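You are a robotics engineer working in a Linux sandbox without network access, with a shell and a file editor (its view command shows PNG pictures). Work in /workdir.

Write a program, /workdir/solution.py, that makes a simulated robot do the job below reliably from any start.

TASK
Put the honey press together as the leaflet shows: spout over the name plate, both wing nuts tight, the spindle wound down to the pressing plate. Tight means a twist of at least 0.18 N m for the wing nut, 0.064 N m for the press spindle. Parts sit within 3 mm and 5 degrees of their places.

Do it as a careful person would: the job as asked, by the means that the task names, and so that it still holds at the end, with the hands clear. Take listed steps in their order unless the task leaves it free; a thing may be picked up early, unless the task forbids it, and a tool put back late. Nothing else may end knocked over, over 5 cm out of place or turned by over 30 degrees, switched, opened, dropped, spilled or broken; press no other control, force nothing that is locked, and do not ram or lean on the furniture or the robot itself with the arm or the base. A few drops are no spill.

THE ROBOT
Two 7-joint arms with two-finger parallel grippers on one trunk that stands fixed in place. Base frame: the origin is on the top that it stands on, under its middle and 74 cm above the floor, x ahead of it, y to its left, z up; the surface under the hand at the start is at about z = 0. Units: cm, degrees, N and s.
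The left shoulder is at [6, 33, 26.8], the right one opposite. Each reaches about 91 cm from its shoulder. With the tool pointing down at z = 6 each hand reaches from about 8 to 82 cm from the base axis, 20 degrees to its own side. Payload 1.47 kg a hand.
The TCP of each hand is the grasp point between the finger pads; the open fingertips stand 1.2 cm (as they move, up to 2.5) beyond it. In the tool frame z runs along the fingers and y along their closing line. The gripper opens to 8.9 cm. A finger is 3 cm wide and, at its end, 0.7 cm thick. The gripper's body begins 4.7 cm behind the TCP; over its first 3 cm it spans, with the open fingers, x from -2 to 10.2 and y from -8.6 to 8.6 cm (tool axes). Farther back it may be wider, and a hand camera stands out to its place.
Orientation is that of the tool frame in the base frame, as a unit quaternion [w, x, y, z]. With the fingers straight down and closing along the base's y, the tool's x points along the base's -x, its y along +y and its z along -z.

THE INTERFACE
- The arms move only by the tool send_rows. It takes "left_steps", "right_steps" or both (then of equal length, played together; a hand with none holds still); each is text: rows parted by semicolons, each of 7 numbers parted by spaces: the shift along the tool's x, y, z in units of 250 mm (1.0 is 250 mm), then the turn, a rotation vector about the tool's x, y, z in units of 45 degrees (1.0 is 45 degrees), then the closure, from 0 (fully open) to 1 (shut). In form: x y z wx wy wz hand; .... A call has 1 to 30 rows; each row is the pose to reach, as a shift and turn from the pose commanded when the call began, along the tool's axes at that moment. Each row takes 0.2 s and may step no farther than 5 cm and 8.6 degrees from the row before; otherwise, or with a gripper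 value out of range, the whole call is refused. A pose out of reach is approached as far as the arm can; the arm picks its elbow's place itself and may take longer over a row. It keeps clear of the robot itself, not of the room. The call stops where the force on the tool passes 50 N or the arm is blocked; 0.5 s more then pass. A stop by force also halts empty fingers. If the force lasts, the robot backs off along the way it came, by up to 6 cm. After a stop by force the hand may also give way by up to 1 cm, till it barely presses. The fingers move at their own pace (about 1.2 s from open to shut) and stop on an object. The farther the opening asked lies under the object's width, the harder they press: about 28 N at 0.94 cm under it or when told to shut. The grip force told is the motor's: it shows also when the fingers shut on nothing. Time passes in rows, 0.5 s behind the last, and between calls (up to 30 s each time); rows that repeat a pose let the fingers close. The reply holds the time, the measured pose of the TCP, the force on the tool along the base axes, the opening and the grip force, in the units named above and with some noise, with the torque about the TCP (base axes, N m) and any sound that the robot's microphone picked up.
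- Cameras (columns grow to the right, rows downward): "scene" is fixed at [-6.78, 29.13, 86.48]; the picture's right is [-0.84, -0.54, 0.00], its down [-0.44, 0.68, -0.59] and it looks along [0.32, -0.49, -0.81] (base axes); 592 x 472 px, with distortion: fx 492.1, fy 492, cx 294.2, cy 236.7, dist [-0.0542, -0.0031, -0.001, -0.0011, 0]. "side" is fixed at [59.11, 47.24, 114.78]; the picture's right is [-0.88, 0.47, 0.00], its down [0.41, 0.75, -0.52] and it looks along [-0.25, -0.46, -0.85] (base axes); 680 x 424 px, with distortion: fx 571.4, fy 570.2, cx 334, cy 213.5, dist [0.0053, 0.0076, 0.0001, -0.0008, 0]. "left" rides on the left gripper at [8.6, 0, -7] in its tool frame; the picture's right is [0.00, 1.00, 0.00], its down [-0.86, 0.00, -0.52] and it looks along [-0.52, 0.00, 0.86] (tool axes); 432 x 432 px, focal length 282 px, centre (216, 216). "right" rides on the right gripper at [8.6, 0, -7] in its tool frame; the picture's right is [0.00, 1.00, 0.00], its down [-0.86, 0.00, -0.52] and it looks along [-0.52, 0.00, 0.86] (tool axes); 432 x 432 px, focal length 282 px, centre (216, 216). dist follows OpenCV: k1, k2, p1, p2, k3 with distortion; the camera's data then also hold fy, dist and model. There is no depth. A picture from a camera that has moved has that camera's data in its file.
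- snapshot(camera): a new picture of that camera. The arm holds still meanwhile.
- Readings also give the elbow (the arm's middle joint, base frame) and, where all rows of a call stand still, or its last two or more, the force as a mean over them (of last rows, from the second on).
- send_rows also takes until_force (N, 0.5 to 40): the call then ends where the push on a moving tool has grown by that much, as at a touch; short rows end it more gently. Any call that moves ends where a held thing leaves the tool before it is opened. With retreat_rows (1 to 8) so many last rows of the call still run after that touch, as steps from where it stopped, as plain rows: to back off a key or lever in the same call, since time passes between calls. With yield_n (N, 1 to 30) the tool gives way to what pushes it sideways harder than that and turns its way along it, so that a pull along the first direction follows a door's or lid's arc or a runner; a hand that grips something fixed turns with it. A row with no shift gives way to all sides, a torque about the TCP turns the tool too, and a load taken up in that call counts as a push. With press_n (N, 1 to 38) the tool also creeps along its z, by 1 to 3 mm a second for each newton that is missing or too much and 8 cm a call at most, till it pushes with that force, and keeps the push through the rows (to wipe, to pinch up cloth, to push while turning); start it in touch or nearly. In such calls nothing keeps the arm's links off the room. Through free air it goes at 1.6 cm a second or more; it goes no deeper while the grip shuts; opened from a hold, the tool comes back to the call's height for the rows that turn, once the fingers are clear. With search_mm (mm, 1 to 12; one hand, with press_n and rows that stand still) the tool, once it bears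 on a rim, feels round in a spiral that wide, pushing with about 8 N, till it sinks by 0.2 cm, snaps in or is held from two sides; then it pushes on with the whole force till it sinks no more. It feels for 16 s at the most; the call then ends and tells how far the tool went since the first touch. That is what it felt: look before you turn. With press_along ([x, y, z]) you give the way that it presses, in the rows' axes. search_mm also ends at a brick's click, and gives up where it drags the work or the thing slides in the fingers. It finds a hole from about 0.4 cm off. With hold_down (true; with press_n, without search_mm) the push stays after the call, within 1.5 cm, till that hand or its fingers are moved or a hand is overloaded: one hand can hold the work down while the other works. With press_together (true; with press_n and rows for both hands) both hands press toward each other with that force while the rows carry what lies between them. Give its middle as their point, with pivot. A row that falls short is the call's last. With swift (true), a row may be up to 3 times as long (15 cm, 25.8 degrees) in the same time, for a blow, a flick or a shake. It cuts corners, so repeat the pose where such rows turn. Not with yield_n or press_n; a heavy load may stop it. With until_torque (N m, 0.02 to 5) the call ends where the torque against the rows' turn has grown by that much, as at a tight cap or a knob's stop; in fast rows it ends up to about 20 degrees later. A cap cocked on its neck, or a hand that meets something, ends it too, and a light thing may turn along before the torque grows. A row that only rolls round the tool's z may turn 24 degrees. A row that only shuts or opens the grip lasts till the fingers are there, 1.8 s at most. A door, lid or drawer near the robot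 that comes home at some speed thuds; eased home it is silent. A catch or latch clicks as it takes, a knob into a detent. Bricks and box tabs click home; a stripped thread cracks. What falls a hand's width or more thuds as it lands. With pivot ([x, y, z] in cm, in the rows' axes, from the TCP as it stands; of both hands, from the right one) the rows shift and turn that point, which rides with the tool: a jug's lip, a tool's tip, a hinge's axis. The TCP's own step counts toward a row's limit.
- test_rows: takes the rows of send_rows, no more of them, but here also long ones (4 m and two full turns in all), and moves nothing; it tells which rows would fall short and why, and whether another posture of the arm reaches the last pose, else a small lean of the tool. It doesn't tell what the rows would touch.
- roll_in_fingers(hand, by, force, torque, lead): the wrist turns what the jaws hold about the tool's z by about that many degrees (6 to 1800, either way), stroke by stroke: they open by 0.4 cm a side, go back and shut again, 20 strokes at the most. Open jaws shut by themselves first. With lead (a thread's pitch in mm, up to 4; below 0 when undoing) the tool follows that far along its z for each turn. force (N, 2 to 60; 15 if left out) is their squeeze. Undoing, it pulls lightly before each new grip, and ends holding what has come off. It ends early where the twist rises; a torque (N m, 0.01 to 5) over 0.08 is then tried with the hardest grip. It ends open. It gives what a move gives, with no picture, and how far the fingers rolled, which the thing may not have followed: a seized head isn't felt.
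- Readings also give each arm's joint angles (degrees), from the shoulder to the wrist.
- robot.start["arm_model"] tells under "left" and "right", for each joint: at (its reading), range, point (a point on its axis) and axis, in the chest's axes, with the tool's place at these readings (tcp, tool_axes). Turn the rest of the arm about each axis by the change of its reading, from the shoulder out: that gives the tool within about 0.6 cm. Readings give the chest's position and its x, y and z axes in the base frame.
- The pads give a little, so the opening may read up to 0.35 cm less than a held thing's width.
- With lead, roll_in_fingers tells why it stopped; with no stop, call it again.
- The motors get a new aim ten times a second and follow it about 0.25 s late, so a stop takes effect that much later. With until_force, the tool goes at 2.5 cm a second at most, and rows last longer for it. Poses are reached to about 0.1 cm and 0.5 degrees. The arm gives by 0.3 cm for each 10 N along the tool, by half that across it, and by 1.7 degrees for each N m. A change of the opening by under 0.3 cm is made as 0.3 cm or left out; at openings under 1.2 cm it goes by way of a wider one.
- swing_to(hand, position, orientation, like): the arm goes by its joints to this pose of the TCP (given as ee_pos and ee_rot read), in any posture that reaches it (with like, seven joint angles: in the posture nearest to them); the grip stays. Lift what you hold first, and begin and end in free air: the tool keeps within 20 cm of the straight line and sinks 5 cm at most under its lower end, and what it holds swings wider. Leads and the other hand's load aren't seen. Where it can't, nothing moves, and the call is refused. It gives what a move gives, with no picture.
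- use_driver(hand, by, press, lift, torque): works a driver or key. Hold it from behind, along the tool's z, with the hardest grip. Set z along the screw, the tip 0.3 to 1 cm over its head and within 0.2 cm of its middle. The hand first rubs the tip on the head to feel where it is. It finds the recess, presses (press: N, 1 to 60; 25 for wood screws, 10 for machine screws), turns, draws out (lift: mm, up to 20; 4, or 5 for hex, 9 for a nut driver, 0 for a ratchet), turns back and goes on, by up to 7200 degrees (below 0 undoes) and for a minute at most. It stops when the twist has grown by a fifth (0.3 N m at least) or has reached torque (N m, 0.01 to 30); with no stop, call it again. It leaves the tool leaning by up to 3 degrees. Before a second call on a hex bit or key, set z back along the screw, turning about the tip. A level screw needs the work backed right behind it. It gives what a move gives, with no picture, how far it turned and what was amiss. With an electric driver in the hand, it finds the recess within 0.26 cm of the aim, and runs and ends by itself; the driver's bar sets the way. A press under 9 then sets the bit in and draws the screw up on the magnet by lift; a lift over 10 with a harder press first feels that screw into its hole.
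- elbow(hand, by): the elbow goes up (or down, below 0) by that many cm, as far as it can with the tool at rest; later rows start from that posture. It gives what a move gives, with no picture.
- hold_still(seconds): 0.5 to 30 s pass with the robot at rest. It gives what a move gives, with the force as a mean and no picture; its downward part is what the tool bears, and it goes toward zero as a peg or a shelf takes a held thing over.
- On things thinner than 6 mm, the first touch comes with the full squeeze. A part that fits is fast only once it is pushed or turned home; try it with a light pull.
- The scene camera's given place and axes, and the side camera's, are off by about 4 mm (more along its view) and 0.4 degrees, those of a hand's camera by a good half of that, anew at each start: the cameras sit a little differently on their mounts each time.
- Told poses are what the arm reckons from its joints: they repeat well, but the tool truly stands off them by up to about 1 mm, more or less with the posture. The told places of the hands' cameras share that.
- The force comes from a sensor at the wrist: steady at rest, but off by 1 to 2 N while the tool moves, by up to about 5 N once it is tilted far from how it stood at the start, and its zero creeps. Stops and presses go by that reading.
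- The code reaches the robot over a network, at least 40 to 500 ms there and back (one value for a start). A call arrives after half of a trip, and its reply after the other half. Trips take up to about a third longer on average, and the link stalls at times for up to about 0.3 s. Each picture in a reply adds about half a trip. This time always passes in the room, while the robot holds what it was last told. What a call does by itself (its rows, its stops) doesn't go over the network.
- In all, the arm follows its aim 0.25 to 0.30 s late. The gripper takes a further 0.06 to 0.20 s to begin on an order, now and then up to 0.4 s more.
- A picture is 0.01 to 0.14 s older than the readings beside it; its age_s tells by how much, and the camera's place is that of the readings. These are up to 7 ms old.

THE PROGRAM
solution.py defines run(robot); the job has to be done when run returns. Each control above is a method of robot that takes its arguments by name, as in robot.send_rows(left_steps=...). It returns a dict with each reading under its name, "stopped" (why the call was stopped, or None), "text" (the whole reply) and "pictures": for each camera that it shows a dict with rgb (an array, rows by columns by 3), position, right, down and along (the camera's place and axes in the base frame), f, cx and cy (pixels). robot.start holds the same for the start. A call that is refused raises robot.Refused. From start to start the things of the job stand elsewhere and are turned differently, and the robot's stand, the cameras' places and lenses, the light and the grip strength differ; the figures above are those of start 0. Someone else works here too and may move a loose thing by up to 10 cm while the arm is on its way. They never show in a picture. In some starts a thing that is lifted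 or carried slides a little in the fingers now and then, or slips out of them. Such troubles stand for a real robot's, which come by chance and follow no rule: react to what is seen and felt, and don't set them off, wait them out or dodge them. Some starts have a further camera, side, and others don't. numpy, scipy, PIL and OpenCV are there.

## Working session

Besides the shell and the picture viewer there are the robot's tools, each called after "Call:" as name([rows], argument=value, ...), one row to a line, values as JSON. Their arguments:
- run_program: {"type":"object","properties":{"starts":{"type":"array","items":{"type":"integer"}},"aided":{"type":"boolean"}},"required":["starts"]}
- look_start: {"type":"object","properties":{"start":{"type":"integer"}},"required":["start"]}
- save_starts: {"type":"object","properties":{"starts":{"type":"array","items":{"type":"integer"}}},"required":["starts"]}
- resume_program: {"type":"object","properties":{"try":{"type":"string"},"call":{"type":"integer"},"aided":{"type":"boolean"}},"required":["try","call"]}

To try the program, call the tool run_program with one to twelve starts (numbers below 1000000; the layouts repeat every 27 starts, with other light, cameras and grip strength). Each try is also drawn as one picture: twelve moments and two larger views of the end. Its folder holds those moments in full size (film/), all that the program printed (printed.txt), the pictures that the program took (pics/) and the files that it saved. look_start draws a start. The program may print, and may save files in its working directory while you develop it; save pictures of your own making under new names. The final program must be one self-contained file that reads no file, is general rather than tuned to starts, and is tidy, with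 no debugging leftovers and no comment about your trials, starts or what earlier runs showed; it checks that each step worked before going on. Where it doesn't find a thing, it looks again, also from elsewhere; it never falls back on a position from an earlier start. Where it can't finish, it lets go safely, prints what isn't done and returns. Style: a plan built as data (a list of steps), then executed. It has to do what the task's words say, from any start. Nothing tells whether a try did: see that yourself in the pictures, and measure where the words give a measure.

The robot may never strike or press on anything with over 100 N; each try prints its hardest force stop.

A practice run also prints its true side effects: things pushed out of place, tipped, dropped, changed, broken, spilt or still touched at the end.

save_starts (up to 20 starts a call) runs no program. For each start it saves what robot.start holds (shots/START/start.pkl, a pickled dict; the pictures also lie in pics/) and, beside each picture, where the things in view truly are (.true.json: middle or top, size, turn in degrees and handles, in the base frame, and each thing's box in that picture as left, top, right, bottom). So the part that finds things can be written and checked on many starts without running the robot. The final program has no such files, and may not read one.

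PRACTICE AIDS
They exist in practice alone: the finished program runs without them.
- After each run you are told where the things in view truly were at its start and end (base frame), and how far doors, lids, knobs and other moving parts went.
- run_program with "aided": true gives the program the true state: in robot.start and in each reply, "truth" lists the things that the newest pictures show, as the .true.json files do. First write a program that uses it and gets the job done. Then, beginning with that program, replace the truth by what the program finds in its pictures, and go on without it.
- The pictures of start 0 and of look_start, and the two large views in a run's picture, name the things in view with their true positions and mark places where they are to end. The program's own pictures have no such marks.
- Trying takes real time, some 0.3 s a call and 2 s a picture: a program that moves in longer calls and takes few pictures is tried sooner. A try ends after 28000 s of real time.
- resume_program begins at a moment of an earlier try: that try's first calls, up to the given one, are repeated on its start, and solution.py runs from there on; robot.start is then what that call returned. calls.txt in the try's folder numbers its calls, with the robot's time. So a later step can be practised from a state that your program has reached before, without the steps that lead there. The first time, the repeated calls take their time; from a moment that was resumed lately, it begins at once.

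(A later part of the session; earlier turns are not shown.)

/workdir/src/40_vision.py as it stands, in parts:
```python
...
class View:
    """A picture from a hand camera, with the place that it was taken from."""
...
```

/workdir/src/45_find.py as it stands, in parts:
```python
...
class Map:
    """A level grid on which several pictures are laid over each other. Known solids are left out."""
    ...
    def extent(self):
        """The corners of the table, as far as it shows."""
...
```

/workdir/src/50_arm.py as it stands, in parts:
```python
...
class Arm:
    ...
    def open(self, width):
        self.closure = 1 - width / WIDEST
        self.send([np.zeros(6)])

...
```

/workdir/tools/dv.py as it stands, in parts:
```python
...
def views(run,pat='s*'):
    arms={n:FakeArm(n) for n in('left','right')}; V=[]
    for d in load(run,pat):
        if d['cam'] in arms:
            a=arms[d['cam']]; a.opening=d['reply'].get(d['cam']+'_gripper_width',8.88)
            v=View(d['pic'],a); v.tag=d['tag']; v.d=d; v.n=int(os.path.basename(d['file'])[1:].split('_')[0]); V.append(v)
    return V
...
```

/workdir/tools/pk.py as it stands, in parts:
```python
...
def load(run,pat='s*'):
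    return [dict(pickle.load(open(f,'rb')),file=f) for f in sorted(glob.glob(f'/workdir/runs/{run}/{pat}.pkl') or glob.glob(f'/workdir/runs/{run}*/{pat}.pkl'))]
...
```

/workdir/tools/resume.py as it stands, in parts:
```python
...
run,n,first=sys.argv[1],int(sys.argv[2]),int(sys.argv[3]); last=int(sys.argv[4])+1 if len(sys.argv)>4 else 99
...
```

Call:
run_program(starts=[216,217,218,224,227,228,231,232,233,236,237,241])

```text
start 216: the program ran to its end; ended at 2493 s after 1526 calls; force stops 0; side effects: none; picture: runs/026_start216/film.png
truly, at the start (base frame, cm): drip pan middle [20.1, 10.4, 1.5], turned 114.0 degrees; comb basket middle [26.6, -36.8, 4.0], turned 175.0 degrees; pressing plate middle [38.5, -33.1, 2.4], turned -133.0 degrees; cross bar middle [44.2, 7.6, 1.2], turned 81.0 degrees; wing nut middle [36.3, 8.3, 0.9], turned -5.0 degrees; wing nut middle [38.0, -23.3, 0.9], turned -21.0 degrees; press spindle middle [18.7, -15.6, 1.7], turned 1.0 degrees; honey press frame middle [33.0, -10.5, 8.0], turned -90.0 degrees; honey press leaflet middle [61.2, -9.3, 13.3], turned -89.0 degrees; spindle rest middle [46.2, -13.5, 2.0], turned -90.0 degrees; feed lid middle [41.5, 39.0, 5.0], turned 90.0 degrees
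truly, at the end (base frame, cm): drip pan middle [31.4, -10.5, 3.3], turned -91.0 degrees; comb basket middle [33.1, -10.5, 6.2], turned -61.0 degrees; pressing plate middle [33.0, -10.4, 9.8], turned -77.0 degrees; cross bar middle [33.0, -10.5, 14.7], turned 90.0 degrees; wing nut middle [33.0, -2.7, 16.1], turned 140.0 degrees; wing nut middle [33.0, -18.3, 16.1], turned -27.0 degrees; press spindle middle [32.4, -38.8, 4.6], turned -73.0 degrees; honey press frame middle [33.0, -10.5, 8.0], turned -90.0 degrees; spindle rest middle [46.2, -13.5, 2.0], turned -90.0 degrees; honey press leaflet middle [61.2, -9.3, 13.3], turned -89.0 degrees; feed lid middle [41.5, 39.0, 5.0], turned 90.0 degrees
put the cross bar on the posts: the right arm was stopped in row 10 (right hand): the held thing left the tool
put the cross bar on the posts: the right arm was stopped in row 5 (right hand): the held thing left the tool
start the spindle in the bar: the right arm was stopped in row 1 (right hand): the held thing left the tool
start the spindle in the bar: the right arm was stopped in row 7 (right hand): the held thing left the tool
start the spindle in the bar: the spindle is no longer where it was
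start the spindle in the bar: the spindle is no longer where it was
start the spindle in the bar: the spindle is no longer where it was
start the spindle in the bar: the spindle is no longer where it was
start the spindle in the bar: the spindle is no longer where it was
start the spindle in the bar: the spindle is no longer where it was
start the spindle in the bar: the spindle is no longer where it was
start the spindle in the bar: the spindle is no longer where it was
Not done: start the spindle in the bar; wind the spindle down to the plate; look the press over

start 217: the program ran to its end; ended at 1876 s after 1157 calls; force stops 0; side effects: none; picture: runs/026_start217/film.png
truly, at the start (base frame, cm): drip pan middle [29.4, 21.9, 1.5], turned -161.0 degrees; comb basket middle [17.5, -26.3, 4.0], turned 115.0 degrees; pressing plate middle [36.5, -39.2, 2.4], turned -166.0 degrees; cross bar middle [44.4, 10.2, 1.2], turned -88.0 degrees; wing nut middle [31.7, 8.8, 0.9], turned 45.0 degrees; wing nut middle [44.2, -28.7, 1.9], turned 172.0 degrees; press spindle middle [44.9, -23.8, 5.4], turned 82.0 degrees; spindle rest middle [44.9, -23.8, 2.0], turned -98.0 degrees; honey press leaflet middle [60.8, 0.0, 13.3], turned -90.0 degrees; honey press frame middle [33.0, -10.5, 8.0], turned -90.0 degrees; feed lid middle [41.5, 39.0, 5.0], turned 90.0 degrees; cone strainer middle [27.0, 39.5, 4.0], turned -90.0 degrees
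truly, at the end (base frame, cm): drip pan middle [31.5, -10.6, 3.3], turned -89.0 degrees; comb basket middle [32.9, -10.4, 6.2], turned 88.0 degrees; pressing plate middle [32.9, -10.5, 9.8], turned -100.0 degrees; cross bar middle [33.0, -10.5, 14.7], turned -90.0 degrees; wing nut middle [33.0, -2.7, 16.1], turned 6.0 degrees; wing nut middle [33.0, -18.3, 16.1], turned -118.0 degrees; press spindle middle [33.0, -10.5, 16.9], turned 120.0 degrees; honey press frame middle [33.0, -10.5, 8.0], turned -90.0 degrees; spindle rest middle [44.8, -23.8, 2.0], turned -98.0 degrees; honey press leaflet middle [60.8, 0.0, 13.3], turned -90.0 degrees; feed lid middle [41.5, 39.0, 5.0], turned 90.0 degrees
lay the pressing plate in the basket: the right arm was stopped in row 7 (right hand): the held thing left the tool
start the first wing nut: the nut is no longer where it was
start the spindle in the bar: the right arm was stopped in row 5 (right hand): the held thing left the tool
The honey press is assembled.

start 218: the program ran to its end; ended at 2060 s after 1270 calls; force stops 0; side effects: none; picture: runs/026_start218/film.png
truly, at the start (base frame, cm): drip pan middle [19.6, 10.3, 1.5], turned 168.0 degrees; comb basket middle [14.4, -20.7, 4.0], turned 2.0 degrees; pressing plate middle [28.7, -32.5, 2.4], turned 28.0 degrees; cross bar middle [37.0, 13.9, 1.2], turned 85.0 degrees; wing nut middle [46.3, -31.4, 0.9], turned -131.0 degrees; wing nut middle [38.6, -29.0, 0.9], turned 145.0 degrees; press spindle middle [46.1, -5.5, 2.0], turned -144.0 degrees; honey press leaflet middle [61.9, -10.5, 13.3], turned -90.0 degrees; spindle rest middle [46.2, -13.5, 2.0], turned -90.0 degrees; honey press frame middle [33.0, -10.5, 8.0],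 turned -90.0 degrees
truly, at the end (base frame, cm): drip pan middle [31.6, -10.5, 3.3], turned -89.0 degrees; comb basket middle [33.2, -10.4, 6.2], turned 31.0 degrees; pressing plate middle [33.2, -10.4, 9.8], turned 117.0 degrees; cross bar middle [33.1, -10.5, 14.7], turned 90.0 degrees; wing nut middle [33.0, -18.3, 16.1], turned 141.0 degrees; wing nut middle [33.0, -2.7, 16.1], turned 157.0 degrees; press spindle middle [33.1, -10.5, 16.9], turned -59.0 degrees; honey press frame middle [33.0, -10.5, 8.0], turned -90.0 degrees; spindle rest middle [46.2, -13.5, 2.0], turned -90.0 degrees; honey press leaflet middle [61.9, -10.5, 13.3], turned -90.0 degrees; feed lid middle [41.5, 39.0, 5.0], turned 90.0 degrees
set the drip pan in the frame, spout over the name plate: the pan is no longer where it was
set the drip pan in the frame, spout over the name plate: the right arm was stopped in row 5 (right hand): the held thing left the tool
set the drip pan in the frame, spout over the name plate: the right arm was stopped in row 6 (right hand): the held thing left the tool
stand the basket in the pan: the right arm was stopped in row 1 (right hand): the held thing left the tool
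The honey press is assembled.

start 224: the program ran to its end; ended at 1767 s after 1018 calls; force stops 0; side effects: none; picture: runs/026_start224/film.png
truly, at the start (base frame, cm): drip pan middle [33.1, 16.3, 1.5], turned 69.0 degrees; comb basket middle [38.4, -33.2, 4.0], turned 75.0 degrees; pressing plate middle [16.6, -8.8, 2.4], turned -125.0 degrees; cross bar middle [20.1, 4.1, 1.2], turned 175.0 degrees; wing nut middle [45.6, 2.4, 0.9], turned 177.0 degrees; wing nut middle [24.5, -33.4, 0.9], turned 35.0 degrees; press spindle middle [45.0, -20.3, 2.1], turned -97.0 degrees; spindle rest middle [45.0, -12.9, 2.0], turned -94.0 degrees; honey press leaflet middle [61.4, -10.2, 13.3], turned -91.0 degrees; honey press frame middle [33.0, -10.5, 8.0], turned -90.0 degrees; feed lid middle [41.5, 39.0, 5.0], turned 90.0 degrees; cone strainer middle [27.0, 39.5, 4.0], turned -90.0 degrees
truly, at the end (base frame, cm): drip pan middle [31.5, -10.5, 3.3], turned -88.0 degrees; comb basket middle [33.0, -10.4, 6.2], turned 164.0 degrees; pressing plate middle [33.0, -10.3, 9.8], turned 116.0 degrees; cross bar middle [33.1, -10.5, 14.7], turned 90.0 degrees; wing nut middle [33.0, -2.7, 16.1], turned 153.0 degrees; wing nut middle [33.0, -18.3, 16.1], turned -87.0 degrees; press spindle middle [33.1, -10.5, 16.9], turned -2.0 degrees; honey press frame middle [33.0, -10.5, 8.0], turned -90.0 degrees; spindle rest middle [45.0, -12.9, 2.0], turned -94.0 degrees; honey press leaflet middle [61.4, -10.2, 13.3], turned -91.0 degrees; feed lid middle [41.5, 39.0, 5.0], turned 90.0 degrees
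The honey press is assembled.

start 227: the program ran to its end; ended at 1595 s after 1000 calls; force stops 0; side effects: none; picture: runs/026_start227/film.png
truly, at the start (base frame, cm): drip pan middle [24.8, 11.0, 1.5], turned -85.0 degrees; comb basket middle [18.7, -23.0, 4.0], turned 168.0 degrees; pressing plate middle [44.8, -27.6, 2.4], turned -81.0 degrees; cross bar middle [43.3, 11.7, 1.2], turned -92.0 degrees; wing nut middle [20.8, -5.2, 0.9], turned -67.0 degrees; wing nut middle [33.1, -39.5, 0.9], turned -116.0 degrees; press spindle middle [45.5, -11.3, 5.4], turned 92.0 degrees; spindle rest middle [45.5, -11.3, 2.0], turned -88.0 degrees; honey press leaflet middle [61.1, -9.2, 13.3], turned -90.0 degrees; honey press frame middle [33.0, -10.5, 8.0], turned -90.0 degrees; feed lid middle [41.5, 39.0, 5.0], turned 90.0 degrees; cone strainer middle [27.0, 39.5, 4.0], turned -90.0 degrees
truly, at the end (base frame, cm): drip pan middle [31.4, -10.4, 3.3], turned -91.0 degrees; comb basket middle [33.0, -10.4, 6.2], turned 79.0 degrees; pressing plate middle [33.1, -10.5, 9.8], turned -82.0 degrees; cross bar middle [33.1, -10.4, 14.7], turned -90.0 degrees; wing nut middle [33.0, -2.7, 16.1], turned -121.0 degrees; wing nut middle [33.0, -18.3, 16.1], turned -26.0 degrees; press spindle middle [33.1, -10.4, 16.9], turned 150.0 degrees; honey press frame middle [33.0, -10.5, 8.0], turned -90.0 degrees; spindle rest middle [45.5, -11.3, 2.0], turned -88.0 degrees; honey press leaflet middle [61.1, -9.2, 13.3], turned -90.0 degrees; feed lid middle [41.5, 39.0, 5.0], turned 90.0 degrees
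The honey press is assembled.

start 228: the program ran to its end; ended at 2023 s after 1092 calls; force stops 0; side effects: none; picture: runs/026_start228/film.png
truly, at the start (base frame, cm): drip pan middle [15.0, 18.3, 1.5], turned -110.0 degrees; comb basket middle [23.5, -40.9, 4.0], turned -68.0 degrees; pressing plate middle [38.0, -34.9, 2.4], turned -99.0 degrees; cross bar middle [14.3, -8.6, 1.2], turned -85.0 degrees; wing nut middle [47.0, -43.1, 0.9], turned -17.0 degrees; wing nut middle [11.3, -23.4, 0.9], turned 24.0 degrees; press spindle middle [37.7, 3.1, 1.7], turned 117.0 degrees; honey press leaflet middle [56.0, -16.9, 13.3], turned -90.0 degrees; spindle rest middle [41.2, -18.5, 2.0], turned -90.0 degrees; honey press frame middle [28.0, -15.5, 8.0], turned -90.0 degrees; feed lid middle [36.5, 34.0, 5.0], turned 90.0 degrees
truly, at the end (base frame, cm): drip pan middle [26.6, -15.5, 3.3], turned -91.0 degrees; comb basket middle [28.1, -15.5, 6.2], turned 21.0 degrees; pressing plate middle [28.1, -15.5, 9.8], turned 21.0 degrees; cross bar middle [28.1, -15.4, 14.7], turned -90.0 degrees; wing nut middle [28.0, -23.3, 16.1], turned 3.0 degrees; wing nut middle [12.1, -25.5, 0.9], turned 144.0 degrees; press spindle middle [37.7, 3.1, 1.7], turned 117.0 degrees; honey press frame middle [28.0, -15.5, 8.0], turned -90.0 degrees; spindle rest middle [41.2, -18.5, 2.0], turned -90.0 degrees; honey press leaflet middle [56.0, -16.9, 13.3], turned -90.0 degrees; feed lid middle [36.5, 34.0, 5.0], turned 90.0 degrees
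see that the second wing nut stays within reach: the right arm was stopped in row 2 (right hand): the held thing left the tool
start the second wing nut: there is no way to get the nut to its place
start the second wing nut: there is no way to get the nut to its place
start the second wing nut: there is no way to get the nut to its place
start the second wing nut: there is no way to get the nut to its place
start the second wing nut: there is no way to get the nut to its place
start the second wing nut: there is no way to get the nut to its place
start the second wing nut: there is no way to get the nut to its place
start the second wing nut: there is no way to get the nut to its place
start the second wing nut: there is no way to get the nut to its place
start the second wing nut: there is no way to get the nut to its place
Not done: start the second wing nut; tighten the second wing nut; start the spindle in the bar; wind the spindle down to the plate; look the press over

start 231: the program ran to its end; ended at 1866 s after 1096 calls; force stops 0; side effects: none; picture: runs/026_start231/film.png
truly, at the start (base frame, cm): drip pan middle [17.0, -2.8, 1.5], turned -180.0 degrees; comb basket middle [27.4, -38.7, 4.0], turned -144.0 degrees; pressing plate middle [40.5, -39.5, 2.4], turned -85.0 degrees; cross bar middle [43.3, 9.1, 1.2], turned -78.0 degrees; wing nut middle [18.6, -16.8, 0.9], turned -43.0 degrees; wing nut middle [46.5, -29.7, 0.9], turned -52.0 degrees; press spindle middle [48.1, -18.9, 5.4], turned 89.0 degrees; honey press leaflet middle [61.9, -15.5, 13.3], turned -90.0 degrees; spindle rest middle [48.1, -18.9, 2.0], turned -91.0 degrees; honey press frame middle [33.0, -15.5, 8.0], turned -90.0 degrees; feed lid middle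 [41.5, 34.0, 5.0], turned 90.0 degrees
truly, at the end (base frame, cm): drip pan middle [31.4, -15.5, 3.3], turned -91.0 degrees; comb basket middle [33.0, -15.5, 6.2], turned 34.0 degrees; pressing plate middle [33.0, -15.5, 9.8], turned 5.0 degrees; cross bar middle [33.1, -15.5, 14.7], turned -90.0 degrees; wing nut middle [33.0, -7.7, 16.1], turned -177.0 degrees; wing nut middle [33.0, -23.3, 16.1], turned 36.0 degrees; press spindle middle [33.1, -15.5, 16.9], turned 95.0 degrees; honey press frame middle [33.0, -15.5, 8.0], turned -90.0 degrees; spindle rest middle [48.2, -18.8, 2.0], turned -91.0 degrees; honey press leaflet middle [61.9, -15.5, 13.3], turned -90.0 degrees; feed lid middle [41.5, 34.0, 5.0], turned 90.0 degrees
stand the basket in the pan: the basket is no longer where it was
The honey press is assembled.

start 232: the program ran to its end; ended at 1742 s after 1047 calls; force stops 0; side effects: none; picture: runs/026_start232/film.png
truly, at the start (base frame, cm): drip pan middle [18.3, 12.1, 1.5], turned -78.0 degrees; comb basket middle [26.2, -28.7, 4.0], turned -38.0 degrees; pressing plate middle [40.2, -30.7, 2.4], turned -153.0 degrees; cross bar middle [42.9, 11.0, 1.2], turned -95.0 degrees; wing nut middle [46.3, -4.5, 0.9], turned -97.0 degrees; wing nut middle [49.0, 6.7, 0.9], turned -82.0 degrees; press spindle middle [44.1, -16.4, 2.0], turned -167.0 degrees; honey press leaflet middle [61.9, -10.5, 13.3], turned -90.0 degrees; spindle rest middle [46.2, -13.5, 2.0], turned -90.0 degrees; honey press frame middle [33.0, -10.5, 8.0], turned -90.0 degrees
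truly, at the end (base frame, cm): drip pan middle [31.6, -10.5, 3.3], turned -89.0 degrees; comb basket middle [33.0, -10.4, 6.2], turned -98.0 degrees; pressing plate middle [33.0, -10.5, 9.8], turned -63.0 degrees; cross bar middle [33.0, -10.5, 14.7], turned -90.0 degrees; wing nut middle [33.0, -18.3, 16.1], turned 159.0 degrees; wing nut middle [33.0, -2.7, 16.1], turned -176.0 degrees; press spindle middle [33.0, -10.5, 16.9], turned 28.0 degrees; honey press frame middle [33.0, -10.5, 8.0], turned -90.0 degrees; spindle rest middle [46.2, -13.5, 2.0], turned -90.0 degrees; honey press leaflet middle [61.9, -10.5, 13.3], turned -90.0 degrees; feed lid middle [41.5, 39.0, 5.0], turned 90.0 degrees
The honey press is assembled.

start 233: the program ran to its end; ended at 2168 s after 1218 calls; force stops 0; side effects: none; picture: runs/026_start233/film.png
truly, at the start (base frame, cm): drip pan middle [14.7, -7.0, 1.5], turned -156.0 degrees; comb basket middle [18.5, -44.1, 4.0], turned -109.0 degrees; pressing plate middle [38.4, -39.8, 2.4], turned -152.0 degrees; cross bar middle [45.5, -1.9, 1.2], turned -83.0 degrees; wing nut middle [32.5, -5.5, 0.9], turned 84.0 degrees; wing nut middle [44.1, -31.1, 1.7], turned 4.0 degrees; press spindle middle [44.5, -24.4, 5.4], turned 96.0 degrees; honey press frame middle [33.0, -20.5, 8.0], turned -90.0 degrees; spindle rest middle [44.5, -24.4, 2.0], turned -84.0 degrees; honey press leaflet middle [60.5, -19.5, 13.3], turned -90.0 degrees; feed lid middle [41.5, 29.0, 5.0], turned 90.0 degrees; cone strainer middle [27.0, 29.5, 4.0], turned -90.0 degrees
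truly, at the end (base frame, cm): drip pan middle [31.6, -20.6, 3.3], turned -91.0 degrees; comb basket middle [33.0, -20.7, 6.2], turned -19.0 degrees; pressing plate middle [33.1, -20.6, 9.8], turned -122.0 degrees; cross bar middle [33.1, -20.6, 14.7], turned -90.0 degrees; wing nut middle [33.0, -12.7, 16.1], turned 15.0 degrees; wing nut middle [33.0, -28.3, 16.1], turned 49.0 degrees; press spindle middle [33.1, -20.6, 16.9], turned 120.0 degrees; honey press frame middle [33.0, -20.5, 8.0], turned -90.0 degrees; spindle rest middle [44.4, -24.4, 2.0], turned -84.0 degrees; honey press leaflet middle [60.5, -19.5, 13.3], turned -90.0 degrees; feed lid middle [41.5, 29.0, 5.0], turned 90.0 degrees
start the first wing nut: the nut is no longer where it was
start the second wing nut: the right arm was stopped in row 4 (right hand): the held thing left the tool
start the second wing nut: the right arm was stopped in row 8 (right hand): the held thing left the tool
The honey press is assembled.

start 236: the program ran to its end; ended at 2083 s after 1081 calls; force stops 0; side effects: none; picture: runs/026_start236/film.png
truly, at the start (base frame, cm): drip pan middle [17.4, 11.4, 1.5], turned -22.0 degrees; comb basket middle [25.0, -34.3, 4.0], turned 75.0 degrees; pressing plate middle [37.9, -36.3, 2.4], turned 92.0 degrees; cross bar middle [37.2, 19.2, 1.2], turned 107.0 degrees; wing nut middle [45.7, -3.8, 1.7], turned -41.0 degrees; wing nut middle [30.4, -24.6, 0.9], turned -37.0 degrees; press spindle middle [13.5, -20.0, 1.7], turned -104.0 degrees; honey press leaflet middle [61.2, -14.7, 13.3], turned -90.0 degrees; spindle rest middle [47.5, -9.9, 2.0], turned -91.0 degrees; honey press frame middle [33.0, -10.5, 8.0], turned -90.0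 degrees
truly, at the end (base frame, cm): drip pan middle [31.5, -10.5, 3.3], turned -90.0 degrees; comb basket middle [33.0, -10.5, 6.2], turned 105.0 degrees; pressing plate middle [33.0, -10.4, 9.8], turned -178.0 degrees; cross bar middle [33.0, -10.5, 14.7], turned 90.0 degrees; wing nut middle [33.0, -2.7, 16.1], turned 118.0 degrees; wing nut middle [33.0, -18.3, 16.1], turned -25.0 degrees; press spindle middle [33.0, -10.5, 16.9], turned -2.0 degrees; honey press frame middle [33.0, -10.5, 8.0], turned -90.0 degrees; spindle rest middle [47.5, -9.9, 2.0], turned -91.0 degrees; honey press leaflet middle [61.2, -14.7, 13.3], turned -90.0 degrees; feed lid middle [41.5, 39.0, 5.0], turned 90.0 degrees
start the first wing nut: the nut is no longer where it was
The honey press is assembled.

start 237: the program ran to its end; ended at 2355 s after 1475 calls; force stops 0; side effects: pressed on wallx- with the arm or base; picture: runs/026_start237/film.png
truly, at the start (base frame, cm): drip pan middle [32.7, 18.2, 1.5], turned 15.0 degrees; comb basket middle [14.9, -17.9, 4.0], turned -8.0 degrees; pressing plate middle [40.4, -29.1, 2.4], turned -116.0 degrees; cross bar middle [45.4, 9.6, 1.2], turned -93.0 degrees; wing nut middle [47.3, -3.9, 0.9], turned 77.0 degrees; wing nut middle [31.2, -41.3, 0.9], turned 132.0 degrees; press spindle middle [44.0, -14.6, 5.4], turned 93.0 degrees; spindle rest middle [44.0, -14.6, 2.0], turned -87.0 degrees; honey press frame middle [33.0, -10.5, 8.0], turned -90.0 degrees; honey press leaflet middle [61.8, -8.8, 13.3], turned -90.0 degrees; feed lid middle [41.5, 39.0, 5.0], turned 90.0 degrees; cone strainer middle [27.0, 39.5, 4.0], turned -90.0 degrees
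truly, at the end (base frame, cm): drip pan middle [31.5, -10.5, 3.3], turned -88.0 degrees; comb basket middle [32.9, -10.5, 6.2], turned -24.0 degrees; pressing plate middle [33.0, -10.5, 9.8], turned -53.0 degrees; cross bar middle [33.0, -10.5, 14.7], turned -90.0 degrees; wing nut middle [33.0, -2.7, 16.1], turned 31.0 degrees; wing nut middle [33.0, -18.3, 16.1], turned 156.0 degrees; press spindle middle [33.0, -10.5, 16.9], turned 30.0 degrees; honey press frame middle [33.0, -10.5, 8.0], turned -90.0 degrees; spindle rest middle [43.9, -14.6, 2.0], turned -87.0 degrees; honey press leaflet middle [61.8, -8.8, 13.3], turned -90.0 degrees; feed lid middle [41.5, 39.0, 5.0], turned 90.0 degrees
stand the basket in the pan: the right arm was stopped in row 6 (right hand): the held thing left the tool
stand the basket in the pan: the right arm was stopped in row 4 (right hand): the held thing left the tool
lay the pressing plate in the basket: the right arm was stopped in row 5 (right hand): the held thing left the tool
start the first wing nut: the right arm was stopped (right hand): the arm was blocked (forearm on something outside)
start the second wing nut: the right arm was stopped (right hand): the arm was blocked (forearm on something outside)
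start the second wing nut: the right arm was stopped (right hand): the arm was blocked (forearm on something outside)
start the second wing nut: the right arm was stopped (right hand): the arm was blocked (forearm on something outside)
start the second wing nut: the right arm was stopped (right hand): the arm was blocked (forearm on something outside)
The honey press is assembled.

start 241: the program ran to its end; ended at 1841 s after 1179 calls; force stops 0; side effects: none; picture: runs/026_start241/film.png
truly, at the start (base frame, cm): drip pan middle [12.9, -15.0, 1.5], turned -58.0 degrees; comb basket middle [23.4, -60.1, 4.0], turned 23.0 degrees; pressing plate middle [39.4, -58.0, 2.4], turned -137.0 degrees; cross bar middle [39.1, -4.9, 1.2], turned -111.0 degrees; wing nut middle [48.6, -8.5, 0.9], turned 77.0 degrees; wing nut middle [38.0, -47.4, 0.9], turned -22.0 degrees; press spindle middle [44.9, -29.5, 2.1], turned 146.0 degrees; feed lid middle [41.5, 19.0, 5.0], turned 90.0 degrees; honey press leaflet middle [61.9, -30.5, 13.3], turned -90.0 degrees; honey press frame middle [33.0, -30.5, 8.0], turned -90.0 degrees; cone strainer middle [27.0, 19.5, 4.0], turned -90.0 degrees; spindle rest middle [47.1, -37.0, 2.0], turned -79.0 degrees; juicer auger middle [45.5, 32.0, 4.1], turned -90.0 degrees
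truly, at the end (base frame, cm): drip pan middle [31.4, -30.5, 3.3], turned -90.0 degrees; comb basket middle [32.9, -30.5, 6.2], turned -67.0 degrees; pressing plate middle [32.9, -30.5, 9.8], turned -108.0 degrees; cross bar middle [33.0, -30.5, 14.7], turned -90.0 degrees; wing nut middle [33.0, -22.7, 16.1], turned 67.0 degrees; wing nut middle [33.0, -38.3, 16.1], turned -114.0 degrees; press spindle middle [33.0, -30.5, 16.9], turned 3.0 degrees; honey press frame middle [33.0, -30.5, 8.0], turned -90.0 degrees; spindle rest middle [47.1, -37.0, 2.0], turned -79.0 degrees; honey press leaflet middle [61.9, -30.5, 13.3], turned -90.0 degrees; juicer base middle [33.0, 44.5, 7.6], turned -90.0 degrees
start the second wing nut: the fingers did not close on the nut
The honey press is assembled.
```

```bash
cd /workdir; ls runs/026_start237; ls runs/026_start237/pics | head -5; ls runs/026_start237/pics | wc -l; head -5 runs/026_start237/calls.txt | cut -c1-300; grep -n -i "block" runs/026_start237/calls.txt | cut -c1-400
```

```text
calls.txt
film
film.png
pics
printed.txt
solution.py
000_left.json
000_left.png
000_right.json
000_right.png
000_scene.json
368
1 1.4 s send_rows
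2 2.6 s send_rows
3 3.5 s send_rows
4 7.2 s swing_to
5 8.8 s swing_to
```

View /workdir/runs/026_start237/film.png

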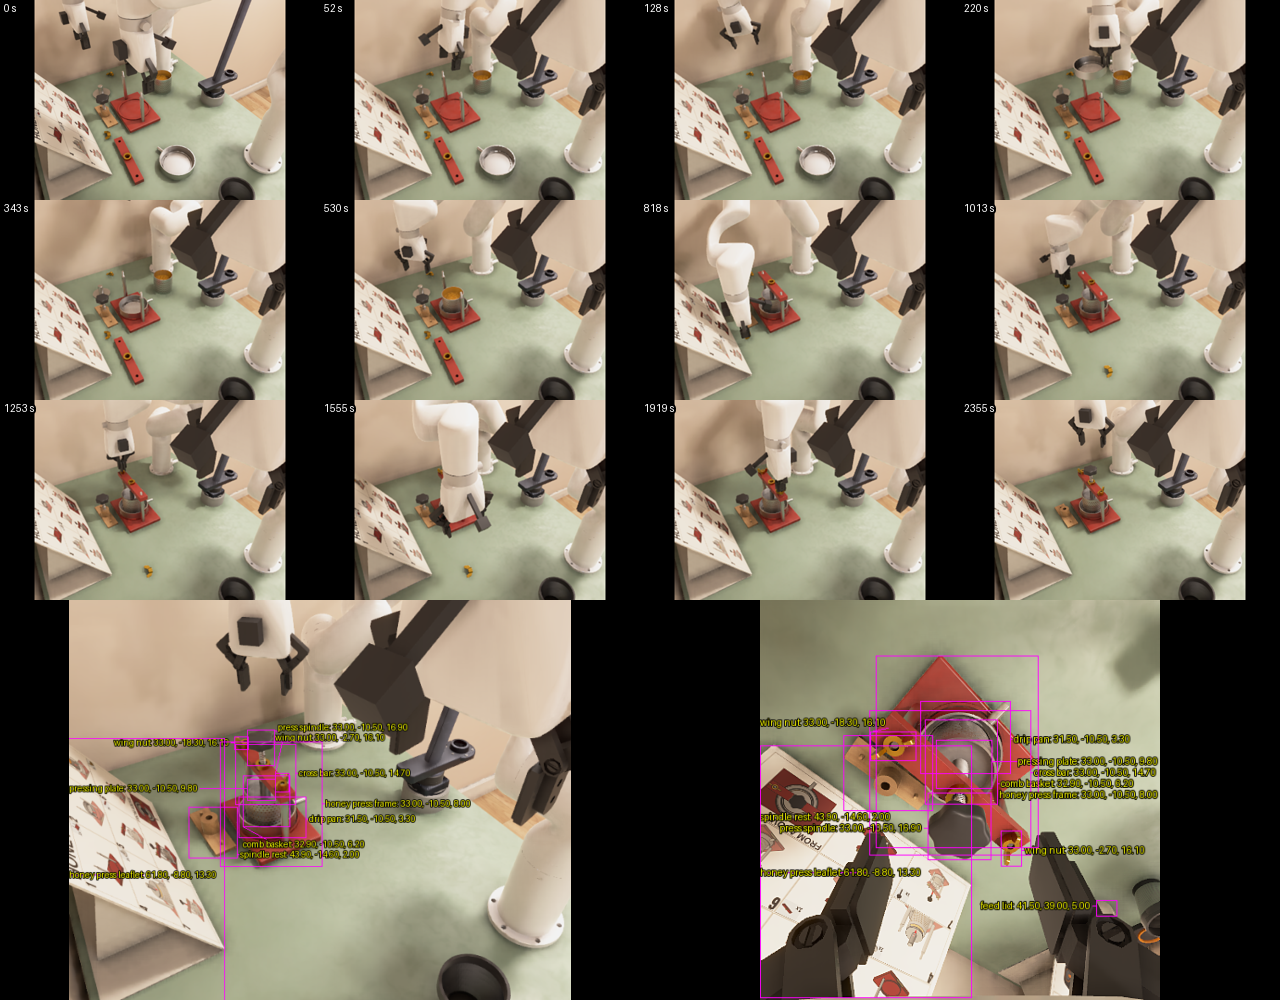

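```bash
cd /workdir && ls runs/026_start237/pics | head -24 | tr '\n' ' '; cat runs/026_start237/pics/$(ls runs/026_start237/pics | sed -n 9p); cat tools/state.py | head -50; grep -h "corner" runs/025_*/log.txt runs/024_*/log.txt | cut -c1-30 | sort | uniq -c
```

```text
000_left.json 000_left.png 000_right.json 000_right.png 000_scene.json 000_scene.png 000_side.json 000_side.png 010_right.json 010_right.png 018_right.json 018_right.png 024_right.json 024_right.png 030_right.json 030_right.png 036_right.json 036_right.png 041_right.json 041_right.png 047_right.json 047_right.png 053_right.json 053_right.png {"position": [32.98, -31.98, 52.04], "right": [-0.0012, 1.0, -0.0012], "down": [0.9922, 0.0014, 0.1248], "along": [0.1248, -0.001, -0.9922], "f": 282.2, "cx": 216.0, "cy": 216.0, "age_s": 0.032}# rebuilds a Job from a snapshot of a run, on the kinematic fake robot
import sys; _argv=sys.argv; sys.argv=sys.argv[:1]
exec(open('/workdir/tools/fake.py').read().replace("if __name__=='__main__':","if False:"))
sys.argv=_argv
def state(run,n):
    f=[f for f in sorted(glob.glob(f'/workdir/runs/{run}/s*.pkl')) if int(os.path.basename(f)[1:5])<=n][-1]
    d=pickle.load(open(f,'rb')); e=d['extra']; st=int(run.split('start')[1])%27
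    r=Fake(st); r.r.update({k:v for k,v in d['reply'].items() if k.startswith(('left_','right_'))}); r.start.update(r.r); job=r.job=Job(r); r.true,_=layout(st); r.step=''; r.out=[]; r.width=d['reply'][d['cam']+'_gripper_width']
    job.poses.update(e['poses']); job.bench.corner=e['corner']; job.scout.mounted=set(e['mounted']); job.bench.clutter=[tube(r_,(0,h),at=shift(*c)) for c,r_,h in e['tubes']] if 'tubes' in e else r.true.clutter; job.scout.calibrated=set(job.mover.arms)
    arm=job.mover.arms[d['cam']=='left']; arm.held,arm.load=e['held'],e['load']
    if arm.held: arm.grip=Grip(**e['grip']) if e.get('grip') else Grip(inverse(arm.load),arm.opening,arm.opening+1.5)
    return job,arm
      4     corner [ 67.6 -62.8] clutt
     10     corner [ 68.  -52.8] clutt
      1     corner [ 68.  -63.2] clutt
      1     corner [ 68.4 -63.2] clutt
      2     corner [ 72.  -53.2] clutt
     13     corner [ 72.  -63.6] clutt
      2     corner [ 72. -48.] clutter
      1     corner [ 72.4 -48. ] clutt
      1     corner [ 72.4 -62.8] clutt
     18     corner [ 72.8 -48. ] clutt
      3     corner [ 72.8 -52.8] clutt
      1     corner [ 72.8 -62.8] clutt
      4     corner [ 72.8 -68. ] clutt
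      4     corner [ 73.2 -48. ] clutt
      6     corner [ 73.2 -48.4] clutt
```

```bash
cd /workdir && cat > tools/pics.py <<'EOF'
"""Views from the pics/ folder of a run of the final build."""
import json, glob, os, types
from PIL import Image
exec(''.join(open(f).read() for f in sorted(glob.glob('/workdir/src/*.py'))))
np.set_printoptions(precision=2, suppress=True, linewidth=170)
def load_view(f, opening=8.88):
    d = json.load(open(f[:-4] + '.json')); d['rgb'] = np.array(Image.open(f).convert('RGB'))
    arm = types.SimpleNamespace(mount=np.zeros(6), opening=opening, held=None)
    return View(d, arm)
def run_pics(run, cam='right'): return sorted(glob.glob(f'/workdir/runs/{run}/pics/*_{cam}.png'), key=lambda f: int(os.path.basename(f).split('_')[0]))
EOF
cat > tmp/c.py <<'EOF'
exec(open('/workdir/tools/pics.py').read())
for d in sorted(glob.glob('/workdir/runs/026_*')):
    fs = run_pics(os.path.basename(d))[1:7]; views = []; out = []
    for f in fs:
        views.append(load_view(f)); low, high = Map(views, (0, -90), (95, 40), 0.4, []).extent(); out.append((round(float(high[0]), 1), round(float(low[1]), 1)))
    print(os.path.basename(d), out)
EOF
python3 tmp/c.py
```

```text
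026_start216 [(72.8, -48.0), (72.8, -48.0), (72.8, -48.0), (72.8, -48.0), (72.8, -48.0), (72.8, -48.0)]
026_start217 [(73.2, -48.8), (73.2, -48.8), (73.2, -48.8), (73.2, -48.8), (73.2, -48.8), (73.2, -48.8)]
026_start218 [(72.4, -47.6), (72.8, -47.6), (72.8, -47.6), (72.8, -47.6), (72.8, -48.0), (72.8, -48.4)]
026_start224 [(73.2, -48.0), (73.2, -48.0), (73.2, -48.0), (73.2, -48.0), (73.2, -48.0), (73.2, -48.0)]
026_start227 [(72.4, -48.0), (72.4, -48.0), (72.4, -48.0), (72.4, -48.0), (72.4, -48.0), (72.4, -48.0)]
026_start228 [(68.4, -53.2), (68.4, -53.2), (68.4, -53.2), (68.4, -53.2), (68.4, -53.2), (68.4, -53.2)]
026_start231 [(73.2, -52.8), (73.2, -52.8), (73.2, -52.8), (73.2, -52.8), (73.2, -52.8), (73.2, -52.8)]
026_start232 [(72.4, -47.6), (72.4, -47.6), (72.4, -47.6), (72.4, -47.6), (72.4, -48.0), (72.4, -48.0)]
026_start233 [(73.2, -58.0), (73.2, -58.0), (73.2, -58.0), (73.2, -58.0), (73.2, -58.0), (73.2, -58.0)]
026_start236 [(73.2, -48.0), (73.2, -48.0), (73.2, -48.0), (73.2, -48.0), (73.2, -48.0), (73.2, -48.0)]
026_start237 [(72.4, -48.0), (72.4, -48.0), (72.4, -48.0), (72.4, -48.0), (72.4, -48.0), (72.4, -48.0)]
026_start241 [(61.6, -68.0), (72.8, -68.0), (72.8, -68.0), (72.8, -68.0), (72.8, -68.0), (72.8, -68.0)]
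```

```bash
cd /workdir && python3 - <<'EOF'
L=[l.split() for l in open('runs/026_start237/calls.txt')]
t=[float(l[1]) for l in L]; n=[l[3] for l in L]
for i in range(1,len(L)):
    if n[i]=='hold_still' and t[i]-t[i-1]>1.45 and i+3<len(L) and any(n[j]=='hold_still' and t[j]-t[j-1]>1.45 for j in range(i+1,i+4)):
        print([(L[j][0],n[j],round(t[j]-t[j-1],1)) for j in range(i-6,i+1)])
EOF
cat tools/resume.py; cat dev/model.py | head -20
```

```text
[('182', 'send_rows', 0.8), ('183', 'send_rows', 2.6), ('184', 'send_rows', 2.4), ('185', 'send_rows', 1.7), ('186', 'hold_still', 1.1), ('187', 'send_rows', 1.9), ('188', 'hold_still', 2.1)]
[('247', 'send_rows', 0.9), ('248', 'send_rows', 1.8), ('249', 'send_rows', 1.5), ('250', 'hold_still', 1.1), ('251', 'send_rows', 1.0), ('252', 'send_rows', 1.5), ('253', 'hold_still', 2.1)]
[('361', 'send_rows', 0.9), ('362', 'send_rows', 0.9), ('363', 'send_rows', 1.8), ('364', 'send_rows', 1.4), ('365', 'hold_still', 1.1), ('366', 'send_rows', 1.4), ('367', 'hold_still', 2.1)]
[('556', 'send_rows', 1.9), ('557', 'hold_still', 1.1), ('558', 'snapshot', 0.1), ('559', 'send_rows', 2.0), ('560', 'swing_to', 5.3), ('561', 'swing_to', 2.7), ('562', 'hold_still', 2.1)]
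[('844', 'send_rows', 2.0), ('845', 'hold_still', 1.1), ('846', 'snapshot', 0.1), ('847', 'send_rows', 2.3), ('848', 'swing_to', 4.9), ('849', 'swing_to', 1.7), ('850', 'hold_still', 2.1)]
[('892', 'send_rows', 1.8), ('893', 'hold_still', 1.1), ('894', 'snapshot', 0.1), ('895', 'send_rows', 2.1), ('896', 'swing_to', 5.0), ('897', 'swing_to', 2.4), ('898', 'hold_still', 2.1)]
[('943', 'hold_still', 1.1), ('944', 'snapshot', 0.1), ('945', 'send_rows', 2.1), ('946', 'send_rows', 3.3), ('947', 'swing_to', 5.8), ('948', 'swing_to', 2.6), ('949', 'hold_still', 2.1)]
[('993', 'hold_still', 1.0), ('994', 'snapshot', 0.1), ('995', 'send_rows', 2.2), ('996', 'send_rows', 3.6), ('997', 'swing_to', 4.5), ('998', 'swing_to', 2.3), ('999', 'hold_still', 2.1)]
# usage: resume.py <run> <call> <first step index> [last step index]: writes dev/resume.py with the job's state at that call
import sys,glob,os,pickle,numpy as np
run,n,first=sys.argv[1],int(sys.argv[2]),int(sys.argv[3]); last=int(sys.argv[4])+1 if len(sys.argv)>4 else 99
F=[f for f in sorted(glob.glob(f'/workdir/runs/{run}/s*.pkl')) if int(os.path.basename(f)[1:5])<=n]
D=[pickle.load(open(f,'rb')) for f in F[-12:]]; e=D[-1]['extra']
mounts={d['cam']:np.round(d['extra']['mount'],4).tolist() for d in D}
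poses={k:np.round(T,7).tolist() for k,T in e['poses'].items()}
open('/workdir/dev/resume.py','w').write(f'''
def resumed(job):
    job.poses.update({{k: np.array(T) for k, T in {poses}.items()}})
    job.bench.corner = np.array({e['corner'].tolist()}); job.scout.mounted = set({sorted(e['mounted'])})
    job.bench.clutter = [tube(r, (0, h), at=shift(*c)) for c, r, h in {[(np.round(c,2).tolist(),float(r),h) for c,r,h in e.get('tubes',[])]}]
    for arm in job.mover.arms:
        if arm.side in {mounts}: arm.mount = np.array({mounts}[arm.side]); job.scout.calibrated.add(arm)
    job.upset = True
PLAN[:] = [Step('resume', resumed)] + PLAN[{first}:{last}]
''')
print(sorted(e['mounted']),e['held'],mounts)

MODEL = {'left': {'at': [27.71, 3.05, 6.96, 113.56, -0.41, 63.4, -145.16], 'range': [[-175.0, 175.0], [-116.0, 118.0], [-175.0, 175.0], [-3.0, 181.0], [-175.0, 175.0], [-95.0, 178.0], [-175.0, 175.0]], 'point': [[6.0, 33.0, 0.0], [6.0, 33.0, 0.0], [7.38, 32.27, 29.26], [11.69, 29.29, 28.98], [39.71, 9.85, 20.58], [39.71, 9.85, 20.58], [45.94, 5.51, 10.89]], 'axis': [[0.0, 0.0, -1.0], [0.465, 0.8853, 0.0], [-0.0471, 0.0248, -0.9986], [0.5687, 0.8225, -0.0065], [-0.7339, 0.511, 0.4476], [0.5714, 0.8207, -0.0001], [-0.0001, 0.0001, 1.0]], 'slides': [False, False, False, False, False, False, False], 'tcp': [45.95, 5.51, -4.09], 'tool_axes': [[-1.0, 0.0, -0.0001], [0.0, 1.0, -0.0001], [0.0001, -0.0001, -1.0]]}, 'right': {'at': [-57.05, -28.28, 44.74, 120.45, 19.78, 80.82, 160.94], 'range': [[-175.0, 175.0], [-116.0, 118.0], [-175.0, 175.0], [-3.0, 181.0], [-175.0, 175.0], [-95.0, 178.0], [-175.0, 175.0]], 'point': [[6.0, -33.0, 0.0], [6.0, -33.0, 0.0], [-1.55, -21.35, 25.81], [3.34, -22.1, 27.57], [37.23, -31.1, 29.43], [37.23, -31.1, 29.43], [44.44, -33.6, 19.76]], 'axis': [[0.0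, 0.0, 1.0], [0.8392, 0.5439, 0.0], [-0.2576, 0.3975, 0.8807], [0.259, 0.9065, -0.3334], [0.9331, -0.324, -0.1562], [0.3282, 0.9446, 0.0009], [0.0035, -0.0003, -1.0]], 'slides': [False, False, False, False, False, False, False], 'tcp': [44.5, -33.6, 4.78], 'tool_axes': [[-1.0, 0.0018, -0.0035], [0.0018, 1.0, -0.0003], [0.0035, -0.0003, -1.0]]}}

def patch(robot):
    print('START KEYS', [k for k in robot.start if not k.startswith(('left','right'))])
    robot.start.setdefault('arm_model', MODEL); robot.start.setdefault('chest position', [0, 0, 26.8])
    if 'right_ee_pos' not in robot.start: robot.start.update({k: v for k, v in robot.hold_still(seconds=0.5).items() if k != 'pictures'})
```

```bash
cd /workdir && cat > solution.py <<'EOF'
def run(robot):
    s = robot.start
    print({k: s[k] for k in s if k.startswith('right_')})
    print(s.get('text', '')[-700:])
EOF
```

```text
(no output)
```

Call:
resume_program(try="026_start237", call=559)

```text
start 237: the program ran to its end; ended at 857 s after 0 calls; force stops 0; side effects: none; picture: runs/027_start237/film.png
truly, at the start (base frame, cm): drip pan middle [32.7, 18.2, 1.5], turned 15.0 degrees; comb basket middle [14.9, -17.9, 4.0], turned -8.0 degrees; pressing plate middle [40.4, -29.1, 2.4], turned -116.0 degrees; cross bar middle [45.4, 9.6, 1.2], turned -93.0 degrees; wing nut middle [47.3, -3.9, 0.9], turned 77.0 degrees; wing nut middle [31.2, -41.3, 0.9], turned 132.0 degrees; press spindle middle [44.0, -14.6, 5.4], turned 93.0 degrees; spindle rest middle [44.0, -14.6, 2.0], turned -87.0 degrees; honey press frame middle [33.0, -10.5, 8.0], turned -90.0 degrees; honey press leaflet middle [61.8, -8.8, 13.3], turned -90.0 degrees; feed lid middle [41.5, 39.0, 5.0], turned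 90.0 degrees; cone strainer middle [27.0, 39.5, 4.0], turned -90.0 degrees
truly, at the end (base frame, cm): drip pan middle [31.5, -10.5, 3.3], turned -88.0 degrees; comb basket middle [32.9, -10.5, 6.2], turned -24.0 degrees; pressing plate middle [33.0, -10.5, 9.8], turned -53.0 degrees; cross bar middle [33.0, -10.5, 14.7], turned -90.0 degrees; wing nut middle [41.7, 17.4, 0.9], turned 78.0 degrees; wing nut middle [31.2, -41.3, 0.9], turned 132.0 degrees; press spindle middle [44.0, -14.6, 5.4], turned 93.0 degrees; feed lid middle [41.5, 39.0, 5.0], turned 90.0 degrees; cone strainer middle [27.0, 39.5, 4.0], turned -90.0 degrees; honey press frame middle [33.0, -10.5, 8.0], turned -90.0 degrees; honey press leaflet middle [61.8, -8.8, 13.3], turned -90.0 degrees; spindle rest middle [44.0, -14.6, 2.0], turned -87.0 degrees; juicer auger middle [45.5, 52.0, 4.1], turned -90.0 degrees; pulp cup middle [21.5, 51.5, 4.0], turned -90.0 degrees
{'right_ee_pos': [40.68, 17.9, 22.49], 'right_ee_rot': [0.0, 0.924, -0.382, -0.001], 'right_force': [0.2, -0.1, -0.1], 'right_ft_torque': [0.02, 0.01, -0.01], 'right_gripper_width': 5.24, 'right_grasp_force': 0.1, 'right_joint angles': [26.1, 36.0, 43.2, 76.7, -24.4, 76.5, 114.3], 'right_elbow': [22.72, -20.79, 48.2]}
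rot: [0.001, 0.996, 0.089, -0.001]
left_force: [0.1, -0.8, 0.1]
left_ft_torque: [0.12, -0.02, 0.01]
left_gripper_width: 8.88
left_grasp_force: 0.1
left_joint angles: [-9.3, -19.9, -0.6, 94.9, -0.1, 105.1, 0.3]
left_elbow: [1.02, 32.2, 56.11]
right_ee_pos: [40.68, 17.9, 22.49]
right_ee_rot: [0.0, 0.924, -0.382, -0.001]
right_force: [0.2, -0.1, -0.1]
right_ft_torque: [0.02, 0.01, -0.01]
right_gripper_width: 5.24
right_grasp_force: 0.1
right_joint angles: [26.1, 36.0, 43.2, 76.7, -24.4, 76.5, 114.3]
right_elbow: [22.72, -20.79, 48.2]
right joints allow a turn about the tool's z of: [70.0, -300.0]
chest position: [0.01, 0.02, 26.81]
chest axes: [[1.0, 0.0, 0.0], [0.0, 1.0, 0.0], [0.0, 0.0, 1.0]]
```

Call:
resume_program(try="026_start237", call=560)

```text
start 237: the program ran to its end; ended at 862 s after 0 calls; force stops 0; side effects: none; picture: runs/028_start237/film.png
truly, at the start (base frame, cm): drip pan middle [32.7, 18.2, 1.5], turned 15.0 degrees; comb basket middle [14.9, -17.9, 4.0], turned -8.0 degrees; pressing plate middle [40.4, -29.1, 2.4], turned -116.0 degrees; cross bar middle [45.4, 9.6, 1.2], turned -93.0 degrees; wing nut middle [47.3, -3.9, 0.9], turned 77.0 degrees; wing nut middle [31.2, -41.3, 0.9], turned 132.0 degrees; press spindle middle [44.0, -14.6, 5.4], turned 93.0 degrees; spindle rest middle [44.0, -14.6, 2.0], turned -87.0 degrees; honey press frame middle [33.0, -10.5, 8.0], turned -90.0 degrees; honey press leaflet middle [61.8, -8.8, 13.3], turned -90.0 degrees; feed lid middle [41.5, 39.0, 5.0], turned 90.0 degrees; cone strainer middle [27.0, 39.5, 4.0], turned -90.0 degrees
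truly, at the end (base frame, cm): drip pan middle [31.5, -10.5, 3.3], turned -88.0 degrees; comb basket middle [32.9, -10.5, 6.2], turned -24.0 degrees; pressing plate middle [33.0, -10.5, 9.8], turned -53.0 degrees; cross bar middle [33.0, -10.5, 14.7], turned -90.0 degrees; wing nut middle [41.7, 17.4, 0.9], turned 78.0 degrees; wing nut middle [31.2, -41.3, 0.9], turned 132.0 degrees; press spindle middle [44.0, -14.6, 5.4], turned 93.0 degrees; honey press leaflet middle [61.8, -8.8, 13.3], turned -90.0 degrees; feed lid middle [41.5, 39.0, 5.0], turned 90.0 degrees
{'right_ee_pos': [46.14, -10.42, 48.13], 'right_ee_rot': [0.031, 0.967, -0.202, 0.154], 'right_force': [0.5, -0.6, 0.4], 'right_ft_torque': [0.09, 0.09, 0.04], 'right_gripper_width': 5.24, 'right_grasp_force': 0.1, 'right_joint angles': [7.9, -7.0, 26.7, 85.8, -12.1, 90.7, 57.1], 'right_elbow': [6.72, -30.49, 56.5]}
time: 862.4
left_ee_pos: [39.11, 38.87, 47.79]
left_ee_rot: [0.001, 0.996, 0.089, -0.001]
left_force: [0.0, -0.7, 0.1]
left_ft_torque: [0.1, -0.04, 0.01]
left_gripper_width: 8.88
left_grasp_force: 0.1
left_joint angles: [-9.3, -19.9, -0.6, 94.9, -0.1, 105.1, 0.3]
left_elbow: [1.02, 32.2, 56.11]
right_ee_pos: [46.14, -10.42, 48.13]
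right_ee_rot: [0.031, 0.967, -0.202, 0.154]
right_force: [0.5, -0.6, 0.4]
right_ft_torque: [0.09, 0.09, 0.04]
right_gripper_width: 5.24
right_grasp_force: 0.1
right_joint angles: [7.9, -7.0, 26.7, 85.8, -12.1, 90.7, 57.1]
right_elbow: [6.72, -30.49, 56.5]
chest position: [0.01, 0.02, 26.81]
chest axes: [[1.0, 0.0, 0.0], [0.0, 1.0, 0.0], [0.0, 0.0, 1.0]]
```

Call:
resume_program(try="026_start237", call=561)

```text
start 237: the program ran to its end; ended at 865 s after 0 calls; force stops 0; side effects: none; picture: runs/029_start237/film.png
truly, at the start (base frame, cm): drip pan middle [32.7, 18.2, 1.5], turned 15.0 degrees; comb basket middle [14.9, -17.9, 4.0], turned -8.0 degrees; pressing plate middle [40.4, -29.1, 2.4], turned -116.0 degrees; cross bar middle [45.4, 9.6, 1.2], turned -93.0 degrees; wing nut middle [47.3, -3.9, 0.9], turned 77.0 degrees; wing nut middle [31.2, -41.3, 0.9], turned 132.0 degrees; press spindle middle [44.0, -14.6, 5.4], turned 93.0 degrees; spindle rest middle [44.0, -14.6, 2.0], turned -87.0 degrees; honey press frame middle [33.0, -10.5, 8.0], turned -90.0 degrees; honey press leaflet middle [61.8, -8.8, 13.3], turned -90.0 degrees; feed lid middle [41.5, 39.0, 5.0], turned 90.0 degrees; cone strainer middle [27.0, 39.5, 4.0], turned -90.0 degrees
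truly, at the end (base frame, cm): drip pan middle [31.5, -10.5, 3.3], turned -88.0 degrees; comb basket middle [32.9, -10.5, 6.2], turned -24.0 degrees; pressing plate middle [33.0, -10.5, 9.8], turned -53.0 degrees; cross bar middle [33.0, -10.5, 14.7], turned -90.0 degrees; wing nut middle [41.7, 17.4, 0.9], turned 78.0 degrees; wing nut middle [31.2, -41.3, 0.9], turned 132.0 degrees; press spindle middle [44.0, -14.6, 5.4], turned 93.0 degrees; feed lid middle [41.5, 39.0, 5.0], turned 90.0 degrees
{'right_ee_pos': [27.8, -26.96, 61.28], 'right_ee_rot': [0.068, 0.964, -0.025, 0.257], 'right_force': [0.3, -0.7, 0.6], 'right_ft_torque': [0.09, 0.1, 0.09], 'right_gripper_width': 5.24, 'right_grasp_force': 0.1, 'right_joint angles': [16.6, -42.9, 8.4, 93.6, -14.1, 104.5, 20.5], 'right_elbow': [-9.68, -36.89, 51.8]}
-9.3, -19.9, -0.5, 94.8, -0.1, 105.2, 0.4]
left_elbow: [1.02, 32.2, 56.11]
right_ee_pos: [27.8, -26.96, 61.28]
right_ee_rot: [0.068, 0.964, -0.025, 0.257]
right_force: [0.3, -0.7, 0.6]
right_ft_torque: [0.09, 0.1, 0.09]
right_gripper_width: 5.24
right_grasp_force: 0.1
right_joint angles: [16.6, -42.9, 8.4, 93.6, -14.1, 104.5, 20.5]
right_elbow: [-9.68, -36.89, 51.8]
the right forearm leant on something, up to 101 N
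chest position: [0.01, 0.02, 26.81]
chest axes: [[1.0, 0.0, 0.0], [0.0, 1.0, 0.0], [0.0, 0.0, 1.0]]
hardest press of base, trunk or arm so far: 99 N
stops so far: 1
stopped (right hand): the arm was blocked (forearm on something outside); the commanded pose is now the measured one
```

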